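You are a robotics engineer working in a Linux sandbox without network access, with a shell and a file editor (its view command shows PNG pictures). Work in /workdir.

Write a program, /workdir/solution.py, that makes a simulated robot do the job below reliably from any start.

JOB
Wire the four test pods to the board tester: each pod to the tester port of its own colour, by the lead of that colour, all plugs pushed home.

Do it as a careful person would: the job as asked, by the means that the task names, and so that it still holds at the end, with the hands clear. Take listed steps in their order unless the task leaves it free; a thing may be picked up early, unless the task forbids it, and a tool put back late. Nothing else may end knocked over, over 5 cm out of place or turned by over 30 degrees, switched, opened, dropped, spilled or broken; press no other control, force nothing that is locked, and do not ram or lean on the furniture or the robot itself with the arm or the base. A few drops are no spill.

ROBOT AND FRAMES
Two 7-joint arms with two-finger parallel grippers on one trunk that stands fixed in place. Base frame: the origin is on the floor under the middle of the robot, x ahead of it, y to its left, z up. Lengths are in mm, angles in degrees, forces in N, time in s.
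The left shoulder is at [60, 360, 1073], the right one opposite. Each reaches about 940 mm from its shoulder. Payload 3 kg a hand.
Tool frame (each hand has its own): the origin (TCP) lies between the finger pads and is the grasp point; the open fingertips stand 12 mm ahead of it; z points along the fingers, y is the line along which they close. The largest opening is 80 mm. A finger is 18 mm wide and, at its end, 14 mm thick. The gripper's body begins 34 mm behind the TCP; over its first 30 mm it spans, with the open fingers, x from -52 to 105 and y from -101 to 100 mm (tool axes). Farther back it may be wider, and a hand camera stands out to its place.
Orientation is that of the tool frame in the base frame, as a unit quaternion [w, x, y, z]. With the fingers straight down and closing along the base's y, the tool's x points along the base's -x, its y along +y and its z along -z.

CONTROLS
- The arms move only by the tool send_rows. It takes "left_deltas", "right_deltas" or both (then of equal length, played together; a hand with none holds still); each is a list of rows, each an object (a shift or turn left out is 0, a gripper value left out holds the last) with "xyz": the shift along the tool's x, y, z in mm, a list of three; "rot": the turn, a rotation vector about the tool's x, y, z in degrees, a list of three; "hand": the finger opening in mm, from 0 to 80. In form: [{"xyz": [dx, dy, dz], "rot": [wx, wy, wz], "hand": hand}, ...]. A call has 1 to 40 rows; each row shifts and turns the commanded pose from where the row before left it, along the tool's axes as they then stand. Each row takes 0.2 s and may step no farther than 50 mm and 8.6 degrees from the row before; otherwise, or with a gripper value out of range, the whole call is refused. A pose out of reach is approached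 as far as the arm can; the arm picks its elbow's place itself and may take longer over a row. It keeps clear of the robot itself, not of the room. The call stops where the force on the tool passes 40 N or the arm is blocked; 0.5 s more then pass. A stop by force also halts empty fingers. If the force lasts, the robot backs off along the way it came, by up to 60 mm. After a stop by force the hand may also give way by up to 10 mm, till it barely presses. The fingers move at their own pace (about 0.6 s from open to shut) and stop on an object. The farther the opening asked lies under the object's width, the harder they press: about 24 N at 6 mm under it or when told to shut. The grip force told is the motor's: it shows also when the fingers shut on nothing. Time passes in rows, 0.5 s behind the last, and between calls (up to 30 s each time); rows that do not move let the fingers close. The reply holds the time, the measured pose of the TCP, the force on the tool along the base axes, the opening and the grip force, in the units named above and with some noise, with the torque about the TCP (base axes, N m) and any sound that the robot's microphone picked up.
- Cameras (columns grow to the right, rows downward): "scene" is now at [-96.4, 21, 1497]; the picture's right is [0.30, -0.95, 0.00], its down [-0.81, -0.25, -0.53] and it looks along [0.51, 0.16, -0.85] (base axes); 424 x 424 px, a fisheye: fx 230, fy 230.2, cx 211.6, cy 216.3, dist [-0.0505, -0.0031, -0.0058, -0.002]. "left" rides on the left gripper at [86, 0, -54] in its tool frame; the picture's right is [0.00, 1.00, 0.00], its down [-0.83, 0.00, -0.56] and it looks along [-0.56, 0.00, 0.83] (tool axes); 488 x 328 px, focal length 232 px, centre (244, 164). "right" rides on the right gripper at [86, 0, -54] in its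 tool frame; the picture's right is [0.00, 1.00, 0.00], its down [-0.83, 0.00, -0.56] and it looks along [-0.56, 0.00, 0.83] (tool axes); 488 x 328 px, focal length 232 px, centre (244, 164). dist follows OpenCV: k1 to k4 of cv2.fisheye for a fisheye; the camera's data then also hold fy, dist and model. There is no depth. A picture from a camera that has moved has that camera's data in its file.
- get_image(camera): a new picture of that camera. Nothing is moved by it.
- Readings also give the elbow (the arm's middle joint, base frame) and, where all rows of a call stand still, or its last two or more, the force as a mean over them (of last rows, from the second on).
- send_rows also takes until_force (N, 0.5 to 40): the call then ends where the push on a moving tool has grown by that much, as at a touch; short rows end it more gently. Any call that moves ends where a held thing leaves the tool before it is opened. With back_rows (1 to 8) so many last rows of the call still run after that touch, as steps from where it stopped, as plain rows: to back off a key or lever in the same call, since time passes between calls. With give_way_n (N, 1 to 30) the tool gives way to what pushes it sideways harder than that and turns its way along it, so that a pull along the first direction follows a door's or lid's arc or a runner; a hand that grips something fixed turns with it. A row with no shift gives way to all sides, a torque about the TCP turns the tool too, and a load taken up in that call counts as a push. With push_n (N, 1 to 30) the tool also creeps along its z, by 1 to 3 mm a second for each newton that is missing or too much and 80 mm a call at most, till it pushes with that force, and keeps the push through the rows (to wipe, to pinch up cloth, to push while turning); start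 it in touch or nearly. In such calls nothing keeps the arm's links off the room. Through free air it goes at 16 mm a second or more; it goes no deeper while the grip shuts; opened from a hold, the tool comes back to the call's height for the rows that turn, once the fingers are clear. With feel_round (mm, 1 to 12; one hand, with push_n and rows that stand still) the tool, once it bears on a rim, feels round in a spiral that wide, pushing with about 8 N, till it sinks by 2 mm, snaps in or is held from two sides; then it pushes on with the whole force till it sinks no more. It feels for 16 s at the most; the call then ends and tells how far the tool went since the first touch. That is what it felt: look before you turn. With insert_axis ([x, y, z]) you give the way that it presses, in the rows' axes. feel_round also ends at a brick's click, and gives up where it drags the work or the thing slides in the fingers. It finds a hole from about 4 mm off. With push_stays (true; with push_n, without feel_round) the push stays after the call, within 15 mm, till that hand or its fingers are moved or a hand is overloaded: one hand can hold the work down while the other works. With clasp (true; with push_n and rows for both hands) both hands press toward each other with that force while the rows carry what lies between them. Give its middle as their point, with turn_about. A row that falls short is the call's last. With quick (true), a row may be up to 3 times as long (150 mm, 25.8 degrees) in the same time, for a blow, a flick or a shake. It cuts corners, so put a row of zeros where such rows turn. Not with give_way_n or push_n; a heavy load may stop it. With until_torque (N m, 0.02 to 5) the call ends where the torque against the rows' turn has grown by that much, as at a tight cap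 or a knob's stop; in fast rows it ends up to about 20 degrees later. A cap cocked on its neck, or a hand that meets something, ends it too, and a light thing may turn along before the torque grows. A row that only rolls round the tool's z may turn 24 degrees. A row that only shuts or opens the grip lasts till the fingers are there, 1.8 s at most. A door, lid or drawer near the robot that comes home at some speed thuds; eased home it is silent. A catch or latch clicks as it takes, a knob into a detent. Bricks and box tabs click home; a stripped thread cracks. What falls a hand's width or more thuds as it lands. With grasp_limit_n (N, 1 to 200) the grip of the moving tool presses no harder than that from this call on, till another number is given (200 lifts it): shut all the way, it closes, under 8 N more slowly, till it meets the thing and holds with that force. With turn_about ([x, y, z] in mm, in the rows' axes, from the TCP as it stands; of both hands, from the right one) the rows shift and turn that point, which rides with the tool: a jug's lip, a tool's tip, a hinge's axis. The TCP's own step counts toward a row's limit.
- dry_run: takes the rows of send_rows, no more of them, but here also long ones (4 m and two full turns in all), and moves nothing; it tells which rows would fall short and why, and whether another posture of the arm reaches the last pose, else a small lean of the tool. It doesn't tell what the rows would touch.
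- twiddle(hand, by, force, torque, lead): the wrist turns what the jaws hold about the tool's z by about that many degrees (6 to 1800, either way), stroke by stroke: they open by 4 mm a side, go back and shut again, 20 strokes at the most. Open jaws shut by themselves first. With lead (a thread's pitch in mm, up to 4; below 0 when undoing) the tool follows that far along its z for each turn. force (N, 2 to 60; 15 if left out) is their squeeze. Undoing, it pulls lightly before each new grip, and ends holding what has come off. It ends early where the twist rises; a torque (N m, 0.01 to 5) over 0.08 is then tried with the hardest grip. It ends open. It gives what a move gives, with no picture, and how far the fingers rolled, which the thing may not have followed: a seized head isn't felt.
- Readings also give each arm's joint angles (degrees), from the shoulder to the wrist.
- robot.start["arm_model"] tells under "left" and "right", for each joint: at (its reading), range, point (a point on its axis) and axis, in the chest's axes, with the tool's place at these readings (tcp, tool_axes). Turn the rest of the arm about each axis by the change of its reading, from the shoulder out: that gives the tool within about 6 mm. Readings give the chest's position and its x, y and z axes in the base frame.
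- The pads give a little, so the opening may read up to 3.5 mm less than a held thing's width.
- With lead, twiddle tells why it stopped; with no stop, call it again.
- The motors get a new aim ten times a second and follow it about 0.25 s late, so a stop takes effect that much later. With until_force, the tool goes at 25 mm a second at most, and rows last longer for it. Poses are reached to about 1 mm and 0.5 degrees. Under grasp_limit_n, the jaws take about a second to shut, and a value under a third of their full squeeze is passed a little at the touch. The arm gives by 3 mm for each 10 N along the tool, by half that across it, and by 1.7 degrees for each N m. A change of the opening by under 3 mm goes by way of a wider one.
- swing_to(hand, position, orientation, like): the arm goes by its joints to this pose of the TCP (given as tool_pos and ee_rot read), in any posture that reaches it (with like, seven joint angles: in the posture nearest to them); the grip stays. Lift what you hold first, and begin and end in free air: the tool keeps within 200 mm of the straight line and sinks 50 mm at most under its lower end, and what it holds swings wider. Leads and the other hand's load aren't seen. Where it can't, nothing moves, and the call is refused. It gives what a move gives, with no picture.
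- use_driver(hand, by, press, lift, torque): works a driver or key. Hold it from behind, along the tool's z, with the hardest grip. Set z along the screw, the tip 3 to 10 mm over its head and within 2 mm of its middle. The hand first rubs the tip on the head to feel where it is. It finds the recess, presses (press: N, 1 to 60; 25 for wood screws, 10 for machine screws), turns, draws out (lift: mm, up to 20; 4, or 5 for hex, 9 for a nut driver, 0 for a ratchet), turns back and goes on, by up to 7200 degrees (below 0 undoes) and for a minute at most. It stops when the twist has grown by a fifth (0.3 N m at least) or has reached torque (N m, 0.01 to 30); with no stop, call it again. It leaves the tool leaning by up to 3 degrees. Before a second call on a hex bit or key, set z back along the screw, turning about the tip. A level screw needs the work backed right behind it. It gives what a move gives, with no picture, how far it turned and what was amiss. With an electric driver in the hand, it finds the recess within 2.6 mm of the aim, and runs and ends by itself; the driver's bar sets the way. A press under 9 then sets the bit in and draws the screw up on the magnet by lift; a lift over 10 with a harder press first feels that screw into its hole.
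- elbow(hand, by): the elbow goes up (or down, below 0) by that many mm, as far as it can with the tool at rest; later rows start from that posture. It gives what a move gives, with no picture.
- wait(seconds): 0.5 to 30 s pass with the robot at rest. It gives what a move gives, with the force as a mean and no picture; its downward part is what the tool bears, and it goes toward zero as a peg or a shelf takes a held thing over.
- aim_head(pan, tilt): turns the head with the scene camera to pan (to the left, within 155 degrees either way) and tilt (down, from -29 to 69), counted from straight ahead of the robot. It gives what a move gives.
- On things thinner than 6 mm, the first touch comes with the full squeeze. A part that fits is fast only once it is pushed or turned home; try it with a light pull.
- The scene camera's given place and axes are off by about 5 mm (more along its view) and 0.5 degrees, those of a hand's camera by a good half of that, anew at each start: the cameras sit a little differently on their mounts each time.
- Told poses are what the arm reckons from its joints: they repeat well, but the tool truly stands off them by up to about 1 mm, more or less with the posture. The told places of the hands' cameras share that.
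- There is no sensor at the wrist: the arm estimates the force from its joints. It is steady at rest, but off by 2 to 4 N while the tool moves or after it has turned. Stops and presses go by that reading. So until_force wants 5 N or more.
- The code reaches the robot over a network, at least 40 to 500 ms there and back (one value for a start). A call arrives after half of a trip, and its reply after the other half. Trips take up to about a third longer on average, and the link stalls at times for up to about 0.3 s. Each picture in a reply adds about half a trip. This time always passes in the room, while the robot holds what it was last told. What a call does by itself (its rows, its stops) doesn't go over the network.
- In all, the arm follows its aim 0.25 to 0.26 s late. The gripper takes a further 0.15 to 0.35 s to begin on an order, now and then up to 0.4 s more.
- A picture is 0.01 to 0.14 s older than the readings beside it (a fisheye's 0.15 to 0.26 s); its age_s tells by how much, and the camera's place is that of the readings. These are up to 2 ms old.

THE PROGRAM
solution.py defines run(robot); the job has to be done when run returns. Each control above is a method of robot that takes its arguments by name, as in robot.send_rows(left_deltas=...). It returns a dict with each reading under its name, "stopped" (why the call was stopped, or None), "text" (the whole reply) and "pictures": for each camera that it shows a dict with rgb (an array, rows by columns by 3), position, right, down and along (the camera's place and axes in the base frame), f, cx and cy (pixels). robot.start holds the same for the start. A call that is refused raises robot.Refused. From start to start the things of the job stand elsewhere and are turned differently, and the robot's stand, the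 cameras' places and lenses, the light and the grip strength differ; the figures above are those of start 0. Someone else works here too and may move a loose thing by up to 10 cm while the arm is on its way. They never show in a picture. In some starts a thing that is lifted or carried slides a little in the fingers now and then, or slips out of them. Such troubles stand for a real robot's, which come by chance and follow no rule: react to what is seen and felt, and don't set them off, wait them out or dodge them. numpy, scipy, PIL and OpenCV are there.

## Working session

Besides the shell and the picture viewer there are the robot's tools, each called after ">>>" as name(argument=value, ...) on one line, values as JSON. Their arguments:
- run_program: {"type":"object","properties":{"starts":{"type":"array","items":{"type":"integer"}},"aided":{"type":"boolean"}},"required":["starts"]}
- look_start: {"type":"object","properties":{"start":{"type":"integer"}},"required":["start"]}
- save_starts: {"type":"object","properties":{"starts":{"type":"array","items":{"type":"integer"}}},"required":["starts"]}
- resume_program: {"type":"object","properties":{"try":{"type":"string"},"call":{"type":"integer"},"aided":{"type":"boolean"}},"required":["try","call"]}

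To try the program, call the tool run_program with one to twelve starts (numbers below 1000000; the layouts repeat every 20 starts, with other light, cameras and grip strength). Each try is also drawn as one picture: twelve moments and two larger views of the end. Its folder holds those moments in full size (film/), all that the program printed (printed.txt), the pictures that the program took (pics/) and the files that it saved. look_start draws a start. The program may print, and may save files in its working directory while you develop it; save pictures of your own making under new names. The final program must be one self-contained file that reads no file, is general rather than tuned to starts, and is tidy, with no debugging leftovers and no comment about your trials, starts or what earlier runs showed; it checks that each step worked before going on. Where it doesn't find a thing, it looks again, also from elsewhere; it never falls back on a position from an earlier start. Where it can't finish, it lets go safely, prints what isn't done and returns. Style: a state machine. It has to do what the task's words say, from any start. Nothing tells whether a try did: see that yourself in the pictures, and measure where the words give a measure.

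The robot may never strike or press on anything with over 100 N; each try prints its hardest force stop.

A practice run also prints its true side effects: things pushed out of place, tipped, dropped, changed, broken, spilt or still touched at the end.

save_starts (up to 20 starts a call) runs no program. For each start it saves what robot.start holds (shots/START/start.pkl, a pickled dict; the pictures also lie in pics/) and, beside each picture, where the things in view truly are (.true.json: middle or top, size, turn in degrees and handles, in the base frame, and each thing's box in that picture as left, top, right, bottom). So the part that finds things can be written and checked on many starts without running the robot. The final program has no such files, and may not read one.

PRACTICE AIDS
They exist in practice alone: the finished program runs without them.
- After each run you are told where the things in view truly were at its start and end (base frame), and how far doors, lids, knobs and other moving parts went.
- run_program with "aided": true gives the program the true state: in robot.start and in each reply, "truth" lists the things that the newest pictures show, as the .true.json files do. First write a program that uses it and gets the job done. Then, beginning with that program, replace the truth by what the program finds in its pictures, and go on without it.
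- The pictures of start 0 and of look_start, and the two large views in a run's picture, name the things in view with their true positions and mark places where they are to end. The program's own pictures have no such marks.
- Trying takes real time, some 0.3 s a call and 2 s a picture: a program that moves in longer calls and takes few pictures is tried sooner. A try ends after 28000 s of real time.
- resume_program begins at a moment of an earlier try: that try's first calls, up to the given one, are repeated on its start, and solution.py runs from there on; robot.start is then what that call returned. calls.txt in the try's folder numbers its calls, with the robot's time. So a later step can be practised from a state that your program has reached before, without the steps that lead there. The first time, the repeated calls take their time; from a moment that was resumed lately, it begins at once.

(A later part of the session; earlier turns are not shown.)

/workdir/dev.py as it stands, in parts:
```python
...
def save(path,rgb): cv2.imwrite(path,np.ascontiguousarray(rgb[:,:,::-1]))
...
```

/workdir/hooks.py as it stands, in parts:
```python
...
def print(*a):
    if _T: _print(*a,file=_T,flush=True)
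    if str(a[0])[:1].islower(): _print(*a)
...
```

>>> run_program(starts=[280,281,282,283,284,285,286,287,288,289,290,291])

```text
start 280: the program ran to its end; ended at 601 s after 375 calls; force stops 0; side effects: none; picture: runs/060_start280/film.png
truly, at the start (base frame, mm): white lead middle [390.0, 85.0, 763.0]; white plug middle [271.0, 208.0, 765.0], turned -136.0 degrees; white plug middle [508.0, -38.0, 765.0], turned -136.0 degrees; red lead middle [434.0, 125.0, 763.0]; red plug middle [541.0, -8.0, 765.0], turned -141.0 degrees; yellow lead middle [573.0, 58.0, 763.0]; yellow plug middle [445.0, 171.0, 766.0], turned -132.0 degrees; yellow plug middle [701.0, -55.0, 765.0], turned -132.0 degrees; blue lead middle [482.0, 147.0, 763.0]; blue plug middle [592.0, 17.0, 765.0], turned -143.0 degrees; hand brush middle [650.0, 340.0, 799.0], turned 143.0 degrees; scorched mouse shell middle [870.0, 21.0, 774.0], turned 107.0 degrees
truly, at the end (base frame, mm): white lead middle [629.0, 90.0, 833.0]; white plug middle [570.0, 158.0, 803.0], turned -45.0 degrees; white plug middle [687.0, 29.0, 796.0], turned 135.0 degrees; red lead middle [491.0, 261.0, 876.0]; red plug middle [418.0, 298.0, 797.0], turned -45.0 degrees; red plug middle [547.0, 181.0, 803.0], turned 135.0 degrees; yellow lead middle [539.0, 220.0, 873.0]; yellow plug middle [459.0, 257.0, 797.0], turned -45.0 degrees; yellow plug middle [593.0, 136.0, 803.0], turned 136.0 degrees; blue lead middle [597.0, 145.0, 857.0]; blue plug middle [525.0, 204.0, 803.0], turned -45.0 degrees; blue plug middle [646.0, 70.0, 797.0], turned 135.0 degrees; hand brush middle [650.0, 340.0, 799.0], turned 143.0 degrees

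start 281: the program ran to its end; ended at 597 s after 401 calls; force stops 0; side effects: none; picture: runs/060_start281/film.png
truly, at the start (base frame, mm): white lead middle [558.0, -59.0, 763.0]; white plug middle [424.0, 47.0, 765.0], turned -128.0 degrees; white plug middle [693.0, -164.0, 765.0], turned -128.0 degrees; red lead middle [500.0, 24.0, 763.0]; red plug middle [611.0, -106.0, 769.0], turned -142.0 degrees; yellow lead middle [582.0, 14.0, 763.0]; yellow plug middle [453.0, 126.0, 765.0], turned -131.0 degrees; yellow plug middle [711.0, -97.0, 765.0], turned -131.0 degrees; blue lead middle [500.0, 122.0, 763.0]; blue plug middle [373.0, 236.0, 765.0], turned -132.0 degrees; blue plug middle [627.0, 8.0, 765.0], turned -132.0 degrees; hand brush middle [686.0, 304.0, 799.0], turned 143.0 degrees
truly, at the end (base frame, mm): white lead middle [671.0, 85.0, 870.0]; white plug middle [605.0, 123.0, 803.0], turned -45.0 degrees; white plug middle [722.0, -6.0, 797.0], turned 136.0 degrees; red lead middle [520.0, 220.0, 879.0]; red plug middle [453.0, 262.0, 797.0], turned -45.0 degrees; red plug middle [582.0, 146.0, 803.0], turned 135.0 degrees; yellow lead middle [571.0, 182.0, 874.0]; yellow plug middle [494.0, 221.0, 797.0], turned -45.0 degrees; yellow plug middle [628.0, 100.0, 803.0], turned 136.0 degrees; blue lead middle [637.0, 119.0, 875.0]; blue plug middle [560.0, 168.0, 803.0], turned -45.0 degrees; blue plug middle [681.0, 35.0, 797.0], turned 135.0 degrees; hand brush middle [686.0, 304.0, 799.0], turned 143.0 degrees

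start 282: the program ran to its end; ended at 462 s after 308 calls; force stops 0; side effects: none; picture: runs/060_start282/film.png
truly, at the start (base frame, mm): white lead middle [591.0, -129.0, 763.0]; white plug middle [447.0, -41.0, 765.0], turned -127.0 degrees; white plug middle [735.0, -219.0, 765.0], turned -118.0 degrees; red lead middle [534.0, -77.0, 764.0]; red plug middle [422.0, 49.0, 765.0], turned -136.0 degrees; red plug middle [647.0, -203.0, 765.0], turned -138.0 degrees; yellow lead middle [546.0, -36.0, 763.0]; yellow plug middle [432.0, 90.0, 765.0], turned -138.0 degrees; yellow plug middle [665.0, -157.0, 765.0], turned -133.0 degrees; blue lead middle [573.0, -9.0, 763.0]; blue plug middle [458.0, 117.0, 765.0], turned -138.0 degrees; blue plug middle [687.0, -135.0, 765.0], turned -138.0 degrees; hand brush middle [721.0, 198.0, 799.0], turned 143.0 degrees
truly, at the end (base frame, mm): white lead middle [714.0, -35.0, 879.0]; white plug middle [640.0, 17.0, 803.0], turned -45.0 degrees; white plug middle [757.0, -113.0, 797.0], turned 135.0 degrees; red lead middle [557.0, 114.0, 879.0]; red plug middle [489.0, 156.0, 797.0], turned -45.0 degrees; red plug middle [618.0, 39.0, 803.0], turned 135.0 degrees; yellow lead middle [603.0, 77.0, 873.0]; yellow plug middle [530.0, 115.0, 796.0], turned -45.0 degrees; yellow plug middle [663.0, -6.0, 803.0], turned 135.0 degrees; blue lead middle [678.0, 13.0, 874.0]; blue plug middle [596.0, 63.0, 803.0], turned -45.0 degrees; blue plug middle [717.0, -71.0, 797.0], turned 135.0 degrees; hand brush middle [721.0, 198.0, 799.0], turned 143.0 degrees

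start 283: the program ran to its end; ended at 683 s after 355 calls; force stops 0; side effects: none; picture: runs/060_start283/film.png
truly, at the start (base frame, mm): white lead middle [507.0, -40.0, 763.0]; white plug middle [381.0, 75.0, 765.0], turned -132.0 degrees; white plug middle [629.0, -160.0, 765.0], turned -138.0 degrees; red lead middle [577.0, -68.0, 763.0]; red plug middle [461.0, 58.0, 765.0], turned -139.0 degrees; red plug middle [687.0, -197.0, 765.0], turned -148.0 degrees; yellow lead middle [610.0, -32.0, 763.0]; yellow plug middle [484.0, 79.0, 766.0], turned -121.0 degrees; yellow plug middle [722.0, -159.0, 765.0], turned -141.0 degrees; blue lead middle [529.0, 70.0, 763.0]; blue plug middle [399.0, 179.0, 765.0], turned -129.0 degrees; blue plug middle [663.0, -34.0, 766.0], turned -127.0 degrees; hand brush middle [721.0, 269.0, 799.0], turned 143.0 degrees
truly, at the end (base frame, mm): white lead middle [714.0, 12.0, 864.0]; white plug middle [640.0, 88.0, 803.0], turned -45.0 degrees; white plug middle [757.0, -42.0, 797.0], turned 135.0 degrees; red lead middle [556.0, 186.0, 878.0]; red plug middle [488.0, 227.0, 797.0], turned -46.0 degrees; red plug middle [618.0, 110.0, 802.0], turned 135.0 degrees; yellow lead middle [615.0, 143.0, 874.0]; yellow plug middle [530.0, 186.0, 797.0], turned -45.0 degrees; yellow plug middle [663.0, 65.0, 803.0], turned 135.0 degrees; blue lead middle [666.0, 90.0, 866.0]; blue plug middle [595.0, 134.0, 803.0], turned -45.0 degrees; blue plug middle [716.0, -1.0, 796.0], turned 135.0 degrees; hand brush middle [721.0, 269.0, 799.0], turned 143.0 degrees

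start 284: the program ran to its end; ended at 582 s after 358 calls; force stops 0; side effects: none; picture: runs/060_start284/film.png
truly, at the start (base frame, mm): white lead middle [486.0, -27.0, 763.0]; white plug middle [366.0, 95.0, 765.0], turned -136.0 degrees; white plug middle [605.0, -149.0, 765.0], turned -136.0 degrees; red lead middle [486.0, 27.0, 763.0]; red plug middle [609.0, -91.0, 765.0], turned -134.0 degrees; yellow lead middle [612.0, -1.0, 763.0]; yellow plug middle [486.0, 114.0, 765.0], turned -132.0 degrees; yellow plug middle [739.0, -116.0, 765.0], turned -132.0 degrees; blue lead middle [509.0, 120.0, 763.0]; blue plug middle [629.0, -1.0, 765.0], turned -135.0 degrees; hand brush middle [686.0, 304.0, 799.0], turned 143.0 degrees
truly, at the end (base frame, mm): white lead middle [683.0, 45.0, 850.0]; white plug middle [605.0, 123.0, 803.0], turned -45.0 degrees; white plug middle [722.0, -7.0, 797.0], turned 135.0 degrees; red lead middle [522.0, 225.0, 878.0]; red plug middle [453.0, 262.0, 797.0], turned -45.0 degrees; red plug middle [581.0, 146.0, 803.0], turned 133.0 degrees; yellow lead middle [576.0, 186.0, 870.0]; yellow plug middle [494.0, 221.0, 797.0], turned -45.0 degrees; yellow plug middle [628.0, 100.0, 803.0], turned 135.0 degrees; blue lead middle [640.0, 121.0, 872.0]; blue plug middle [560.0, 169.0, 803.0], turned -45.0 degrees; blue plug middle [681.0, 35.0, 797.0], turned 135.0 degrees; hand brush middle [686.0, 304.0, 799.0], turned 143.0 degrees

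start 285: the program ran to its end; ended at 588 s after 406 calls; force stops 0; side effects: none; picture: runs/060_start285/film.png
truly, at the start (base frame, mm): white lead middle [572.0, -37.0, 763.0]; white plug middle [447.0, 79.0, 765.0], turned -133.0 degrees; white plug middle [697.0, -154.0, 765.0], turned -133.0 degrees; red lead middle [630.0, -19.0, 763.0]; red plug middle [511.0, 103.0, 765.0], turned -136.0 degrees; red plug middle [749.0, -141.0, 765.0], turned -136.0 degrees; yellow lead middle [702.0, -21.0, 763.0]; yellow plug middle [582.0, 99.0, 766.0], turned -133.0 degrees; yellow plug middle [818.0, -145.0, 765.0], turned -136.0 degrees; blue lead middle [626.0, 70.0, 763.0]; blue plug middle [743.0, -54.0, 766.0], turned -139.0 degrees; hand brush middle [792.0, 269.0, 799.0], turned 143.0 degrees
truly, at the end (base frame, mm): white lead middle [785.0, 36.0, 879.0]; white plug middle [711.0, 88.0, 802.0], turned -45.0 degrees; white plug middle [828.0, -42.0, 797.0], turned 135.0 degrees; red lead middle [628.0, 187.0, 878.0]; red plug middle [559.0, 227.0, 797.0], turned -45.0 degrees; red plug middle [689.0, 110.0, 803.0], turned 135.0 degrees; yellow lead middle [678.0, 149.0, 873.0]; yellow plug middle [600.0, 186.0, 796.0], turned -45.0 degrees; yellow plug middle [734.0, 65.0, 802.0], turned 135.0 degrees; blue lead middle [743.0, 87.0, 872.0]; blue plug middle [666.0, 134.0, 803.0], turned -45.0 degrees; blue plug middle [787.0, -1.0, 797.0], turned 136.0 degrees; hand brush middle [792.0, 269.0, 799.0], turned 143.0 degrees

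start 286: the program ran to its end; ended at 654 s after 391 calls; force stops 0; side effects: none; picture: runs/060_start286/film.png
truly, at the start (base frame, mm): white lead middle [421.0, -35.0, 763.0]; white plug middle [544.0, -153.0, 765.0], turned -134.0 degrees; red lead middle [430.0, 28.0, 763.0]; red plug middle [555.0, -87.0, 765.0], turned -133.0 degrees; yellow lead middle [511.0, 2.0, 763.0]; yellow plug middle [637.0, -113.0, 765.0], turned -132.0 degrees; blue lead middle [472.0, 101.0, 763.0]; blue plug middle [591.0, -21.0, 765.0], turned -136.0 degrees; hand brush middle [650.0, 269.0, 799.0], turned 143.0 degrees; scorched mouse shell middle [870.0, -49.0, 774.0], turned 107.0 degrees
truly, at the end (base frame, mm): white lead middle [642.0, 34.0, 880.0]; white plug middle [570.0, 88.0, 803.0], turned -45.0 degrees; white plug middle [687.0, -42.0, 797.0], turned 135.0 degrees; red lead middle [492.0, 193.0, 874.0]; red plug middle [418.0, 227.0, 797.0], turned -45.0 degrees; red plug middle [547.0, 110.0, 802.0], turned 135.0 degrees; yellow lead middle [539.0, 149.0, 871.0]; yellow plug middle [459.0, 186.0, 797.0], turned -45.0 degrees; yellow plug middle [592.0, 65.0, 802.0], turned 134.0 degrees; blue lead middle [605.0, 82.0, 874.0]; blue plug middle [524.0, 133.0, 803.0], turned -46.0 degrees; blue plug middle [646.0, -1.0, 797.0], turned 135.0 degrees; hand brush middle [650.0, 269.0, 799.0], turned 143.0 degrees
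grip: the fingers met something on the way down
grip: the fingers met something on the way down

start 287: the program ran to its end; ended at 579 s after 368 calls; force stops 0; side effects: none; picture: runs/060_start287/film.png
truly, at the start (base frame, mm): white lead middle [484.0, -97.0, 763.0]; white plug middle [610.0, -212.0, 765.0], turned -133.0 degrees; red lead middle [587.0, -90.0, 763.0]; red plug middle [499.0, 55.0, 768.0], turned -158.0 degrees; red plug middle [702.0, -215.0, 765.0], turned -135.0 degrees; yellow lead middle [481.0, 0.0, 763.0]; yellow plug middle [614.0, -105.0, 766.0], turned -130.0 degrees; blue lead middle [512.0, 26.0, 763.0]; blue plug middle [645.0, -80.0, 765.0], turned -128.0 degrees; hand brush middle [686.0, 234.0, 799.0], turned 143.0 degrees
truly, at the end (base frame, mm): white lead middle [677.0, -22.0, 840.0]; white plug middle [605.0, 53.0, 803.0], turned -46.0 degrees; white plug middle [722.0, -78.0, 797.0], turned 135.0 degrees; red lead middle [520.0, 149.0, 879.0]; red plug middle [453.0, 191.0, 797.0], turned -43.0 degrees; red plug middle [582.0, 75.0, 803.0], turned 133.0 degrees; yellow lead middle [580.0, 108.0, 875.0]; yellow plug middle [494.0, 151.0, 797.0], turned -45.0 degrees; yellow plug middle [628.0, 29.0, 803.0], turned 136.0 degrees; blue lead middle [633.0, 45.0, 877.0]; blue plug middle [560.0, 97.0, 803.0], turned -46.0 degrees; blue plug middle [681.0, -36.0, 797.0], turned 135.0 degrees; hand brush middle [686.0, 234.0, 799.0], turned 143.0 degrees

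start 288: the program ran to its end; ended at 680 s after 443 calls; force stops 0; side effects: none; picture: runs/060_start288/film.png
truly, at the start (base frame, mm): white lead middle [601.0, -64.0, 763.0]; white plug middle [487.0, 62.0, 765.0], turned -138.0 degrees; white plug middle [716.0, -191.0, 765.0], turned -138.0 degrees; red lead middle [653.0, -47.0, 763.0]; red plug middle [533.0, 74.0, 765.0], turned -135.0 degrees; red plug middle [772.0, -169.0, 765.0], turned -135.0 degrees; yellow lead middle [740.0, -47.0, 764.0]; yellow plug middle [622.0, 74.0, 766.0], turned -135.0 degrees; yellow plug middle [858.0, -169.0, 765.0], turned -137.0 degrees; blue lead middle [667.0, 54.0, 763.0]; blue plug middle [538.0, 162.0, 765.0], turned -125.0 degrees; blue plug middle [789.0, -65.0, 765.0], turned -138.0 degrees; hand brush middle [827.0, 234.0, 799.0], turned 143.0 degrees
truly, at the end (base frame, mm): white lead middle [822.0, 1.0, 880.0]; white plug middle [748.0, 53.0, 803.0], turned -45.0 degrees; white plug middle [864.0, -77.0, 796.0], turned 135.0 degrees; red lead middle [667.0, 153.0, 878.0]; red plug middle [595.0, 192.0, 797.0], turned -45.0 degrees; red plug middle [725.0, 76.0, 803.0], turned 135.0 degrees; yellow lead middle [713.0, 116.0, 872.0]; yellow plug middle [637.0, 151.0, 797.0], turned -45.0 degrees; yellow plug middle [769.0, 30.0, 802.0], turned 135.0 degrees; blue lead middle [787.0, 51.0, 869.0]; blue plug middle [702.0, 97.0, 803.0], turned -45.0 degrees; blue plug middle [822.0, -36.0, 797.0], turned 135.0 degrees; hand brush middle [827.0, 234.0, 799.0], turned 143.0 degrees

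start 289: the program ran to its end; ended at 534 s after 297 calls; force stops 0; side effects: none; picture: runs/060_start289/film.png
truly, at the start (base frame, mm): white lead middle [580.0, -97.0, 764.0]; white plug middle [432.0, -14.0, 766.0], turned -118.0 degrees; white plug middle [721.0, -192.0, 765.0], turned -126.0 degrees; red lead middle [460.0, -10.0, 763.0]; red plug middle [348.0, 118.0, 765.0], turned -138.0 degrees; red plug middle [568.0, -142.0, 767.0], turned -141.0 degrees; yellow lead middle [523.0, -68.0, 763.0]; yellow plug middle [393.0, 35.0, 766.0], turned -115.0 degrees; yellow plug middle [624.0, -204.0, 765.0], turned -148.0 degrees; blue lead middle [516.0, 19.0, 763.0]; blue plug middle [391.0, 136.0, 765.0], turned -134.0 degrees; blue plug middle [645.0, -93.0, 765.0], turned -132.0 degrees; hand brush middle [686.0, 234.0, 799.0], turned 143.0 degrees
truly, at the end (base frame, mm): white lead middle [684.0, 4.0, 876.0]; white plug middle [605.0, 52.0, 803.0], turned -45.0 degrees; white plug middle [722.0, -77.0, 797.0], turned 135.0 degrees; red lead middle [524.0, 151.0, 879.0]; red plug middle [453.0, 192.0, 797.0], turned -45.0 degrees; red plug middle [582.0, 75.0, 803.0], turned 135.0 degrees; yellow lead middle [568.0, 111.0, 875.0]; yellow plug middle [494.0, 151.0, 796.0], turned -45.0 degrees; yellow plug middle [628.0, 30.0, 802.0], turned 135.0 degrees; blue lead middle [641.0, 49.0, 872.0]; blue plug middle [560.0, 97.0, 803.0], turned -46.0 degrees; blue plug middle [681.0, -36.0, 797.0], turned 135.0 degrees; hand brush middle [686.0, 234.0, 799.0], turned 143.0 degrees

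start 290: the program ran to its end; ended at 583 s after 399 calls; force stops 0; side effects: none; picture: runs/060_start290/film.png
truly, at the start (base frame, mm): white lead middle [458.0, -70.0, 763.0]; white plug middle [341.0, 54.0, 765.0], turned -137.0 degrees; white plug middle [575.0, -194.0, 765.0], turned -137.0 degrees; red lead middle [512.0, -65.0, 763.0]; red plug middle [396.0, 60.0, 765.0], turned -137.0 degrees; red plug middle [627.0, -191.0, 765.0], turned -137.0 degrees; yellow lead middle [595.0, -63.0, 763.0]; yellow plug middle [510.0, 85.0, 765.0], turned -155.0 degrees; yellow plug middle [696.0, -199.0, 765.0], turned -142.0 degrees; blue lead middle [486.0, 44.0, 763.0]; blue plug middle [365.0, 163.0, 765.0], turned -133.0 degrees; blue plug middle [611.0, -70.0, 766.0], turned -130.0 degrees; hand brush middle [686.0, 234.0, 799.0], turned 143.0 degrees; scorched mouse shell middle [905.0, -85.0, 774.0], turned 107.0 degrees
truly, at the end (base frame, mm): white lead middle [679.0, -1.0, 880.0]; white plug middle [605.0, 52.0, 802.0], turned -45.0 degrees; white plug middle [722.0, -77.0, 797.0], turned 136.0 degrees; red lead middle [521.0, 150.0, 879.0]; red plug middle [453.0, 192.0, 797.0], turned -45.0 degrees; red plug middle [583.0, 75.0, 803.0], turned 135.0 degrees; yellow lead middle [576.0, 115.0, 870.0]; yellow plug middle [494.0, 151.0, 797.0], turned -46.0 degrees; yellow plug middle [628.0, 30.0, 803.0], turned 136.0 degrees; blue lead middle [640.0, 51.0, 872.0]; blue plug middle [559.0, 98.0, 803.0], turned -46.0 degrees; blue plug middle [681.0, -36.0, 797.0], turned 135.0 degrees; hand brush middle [686.0, 234.0, 799.0], turned 143.0 degrees
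carry: a move ended early: stopped in row 21 (right hand): the held thing left the tool; the commanded pose is now the measured one

start 291: the program ran to its end; ended at 634 s after 403 calls; force stops 0; side effects: none; picture: runs/060_start291/film.png
truly, at the start (base frame, mm): white lead middle [626.0, -132.0, 763.0]; white plug middle [497.0, -22.0, 765.0], turned -130.0 degrees; white plug middle [756.0, -243.0, 765.0], turned -130.0 degrees; red lead middle [583.0, -63.0, 763.0]; red plug middle [708.0, -179.0, 765.0], turned -133.0 degrees; yellow lead middle [669.0, -90.0, 763.0]; yellow plug middle [541.0, 23.0, 765.0], turned -132.0 degrees; yellow plug middle [797.0, -203.0, 765.0], turned -132.0 degrees; blue lead middle [627.0, -2.0, 763.0]; blue plug middle [505.0, 117.0, 765.0], turned -134.0 degrees; blue plug middle [749.0, -122.0, 765.0], turned -134.0 degrees; hand brush middle [792.0, 198.0, 799.0], turned 143.0 degrees
truly, at the end (base frame, mm): white lead middle [788.0, -32.0, 878.0]; white plug middle [712.0, 17.0, 803.0], turned -45.0 degrees; white plug middle [828.0, -112.0, 797.0], turned 135.0 degrees; red lead middle [628.0, 119.0, 877.0]; red plug middle [560.0, 156.0, 797.0], turned -45.0 degrees; red plug middle [688.0, 40.0, 803.0], turned 135.0 degrees; yellow lead middle [676.0, 78.0, 873.0]; yellow plug middle [601.0, 116.0, 797.0], turned -45.0 degrees; yellow plug middle [734.0, -6.0, 803.0], turned 137.0 degrees; blue lead middle [743.0, 14.0, 874.0]; blue plug middle [666.0, 63.0, 803.0], turned -45.0 degrees; blue plug middle [787.0, -71.0, 797.0], turned 135.0 degrees; hand brush middle [792.0, 198.0, 799.0], turned 143.0 degrees
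carry: a move ended early: stopped in row 7 (right hand): the held thing left the tool; the commanded pose is now the measured one
```

View /workdir/runs/060_start290/film.png

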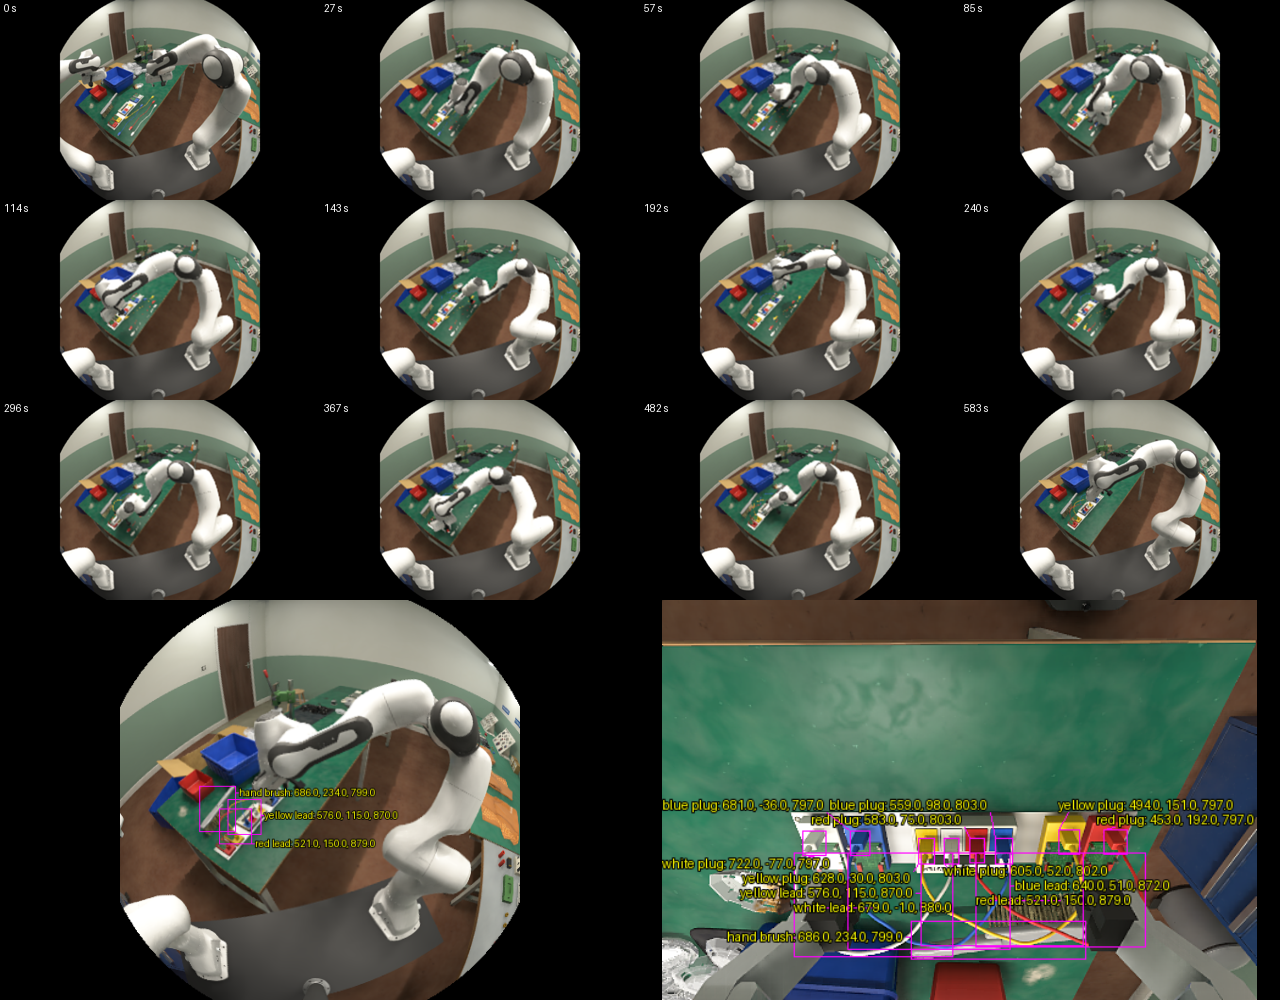

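```bash
cd /workdir && for d in runs/060_start*; do echo "== $d: $(cat $d/printed.txt | tr '\n' '|')"; done; ls runs/060_start290 runs/060_start290/film
```

```text
== runs/060_start280: 
== runs/060_start281: 
== runs/060_start282: 
== runs/060_start283: 
== runs/060_start284: 
== runs/060_start285: 
== runs/060_start286: grip: the fingers met something on the way down|grip: the fingers met something on the way down|
== runs/060_start287: 
== runs/060_start288: 
== runs/060_start289: 
== runs/060_start290: carry: a move ended early: stopped in row 21 (right hand): the held thing left the tool; the commanded pose is now the measured one|
== runs/060_start291: carry: a move ended early: stopped in row 7 (right hand): the held thing left the tool; the commanded pose is now the measured one|
runs/060_start290:
calls.txt
film
film.png
pics
printed.txt
solution.py

runs/060_start290/film:
00_0s.png
01_27s.png
02_57s.png
03_85s.png
04_114s.png
05_143s.png
06_192s.png
07_240s.png
08_296s.png
09_367s.png
10_482s.png
11_583s.png
```

```bash
cd /workdir && python3 - <<'E'
import glob,os
from PIL import Image, ImageDraw
ims=[]
for d in sorted(glob.glob('runs/060_start*')):
    ps=sorted(glob.glob(d+'/pics/*right.png'),key=lambda p:int(os.path.basename(p).split('_')[0]))
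    print(d,len(ps),[os.path.basename(p) for p in ps[-6:]])
    im=Image.open(ps[-3]).convert('RGB')
    ImageDraw.Draw(im).text((4,4),d[-3:],fill=(255,255,0))
    ims.append(im)
W,H=ims[0].size
sheet=Image.new('RGB',(W*3,H*4))
for i,im in enumerate(ims): sheet.paste(im,((i%3)*W,(i//3)*H))
sheet.save('sheet060.png')
E
```

```text
runs/060_start280 92 ['387_right.png', '411_right.png', '413_right.png', '415_right.png', '417_right.png', '419_right.png']
runs/060_start281 96 ['405_right.png', '438_right.png', '440_right.png', '442_right.png', '444_right.png', '446_right.png']
runs/060_start282 80 ['314_right.png', '339_right.png', '341_right.png', '343_right.png', '345_right.png', '347_right.png']
runs/060_start283 88 ['368_right.png', '392_right.png', '394_right.png', '396_right.png', '399_right.png', '401_right.png']
runs/060_start284 92 ['379_right.png', '395_right.png', '397_right.png', '399_right.png', '401_right.png', '403_right.png']
runs/060_start285 100 ['418_right.png', '442_right.png', '444_right.png', '446_right.png', '449_right.png', '451_right.png']
runs/060_start286 104 ['404_right.png', '428_right.png', '430_right.png', '432_right.png', '434_right.png', '436_right.png']
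runs/060_start287 95 ['393_right.png', '403_right.png', '405_right.png', '407_right.png', '410_right.png', '412_right.png']
runs/060_start288 108 ['466_right.png', '481_right.png', '483_right.png', '485_right.png', '488_right.png', '490_right.png']
runs/060_start289 76 ['305_right.png', '329_right.png', '331_right.png', '333_right.png', '335_right.png', '338_right.png']
runs/060_start290 98 ['411_right.png', '435_right.png', '437_right.png', '439_right.png', '441_right.png', '443_right.png']
runs/060_start291 103 ['429_right.png', '440_right.png', '442_right.png', '444_right.png', '446_right.png', '448_right.png']
```

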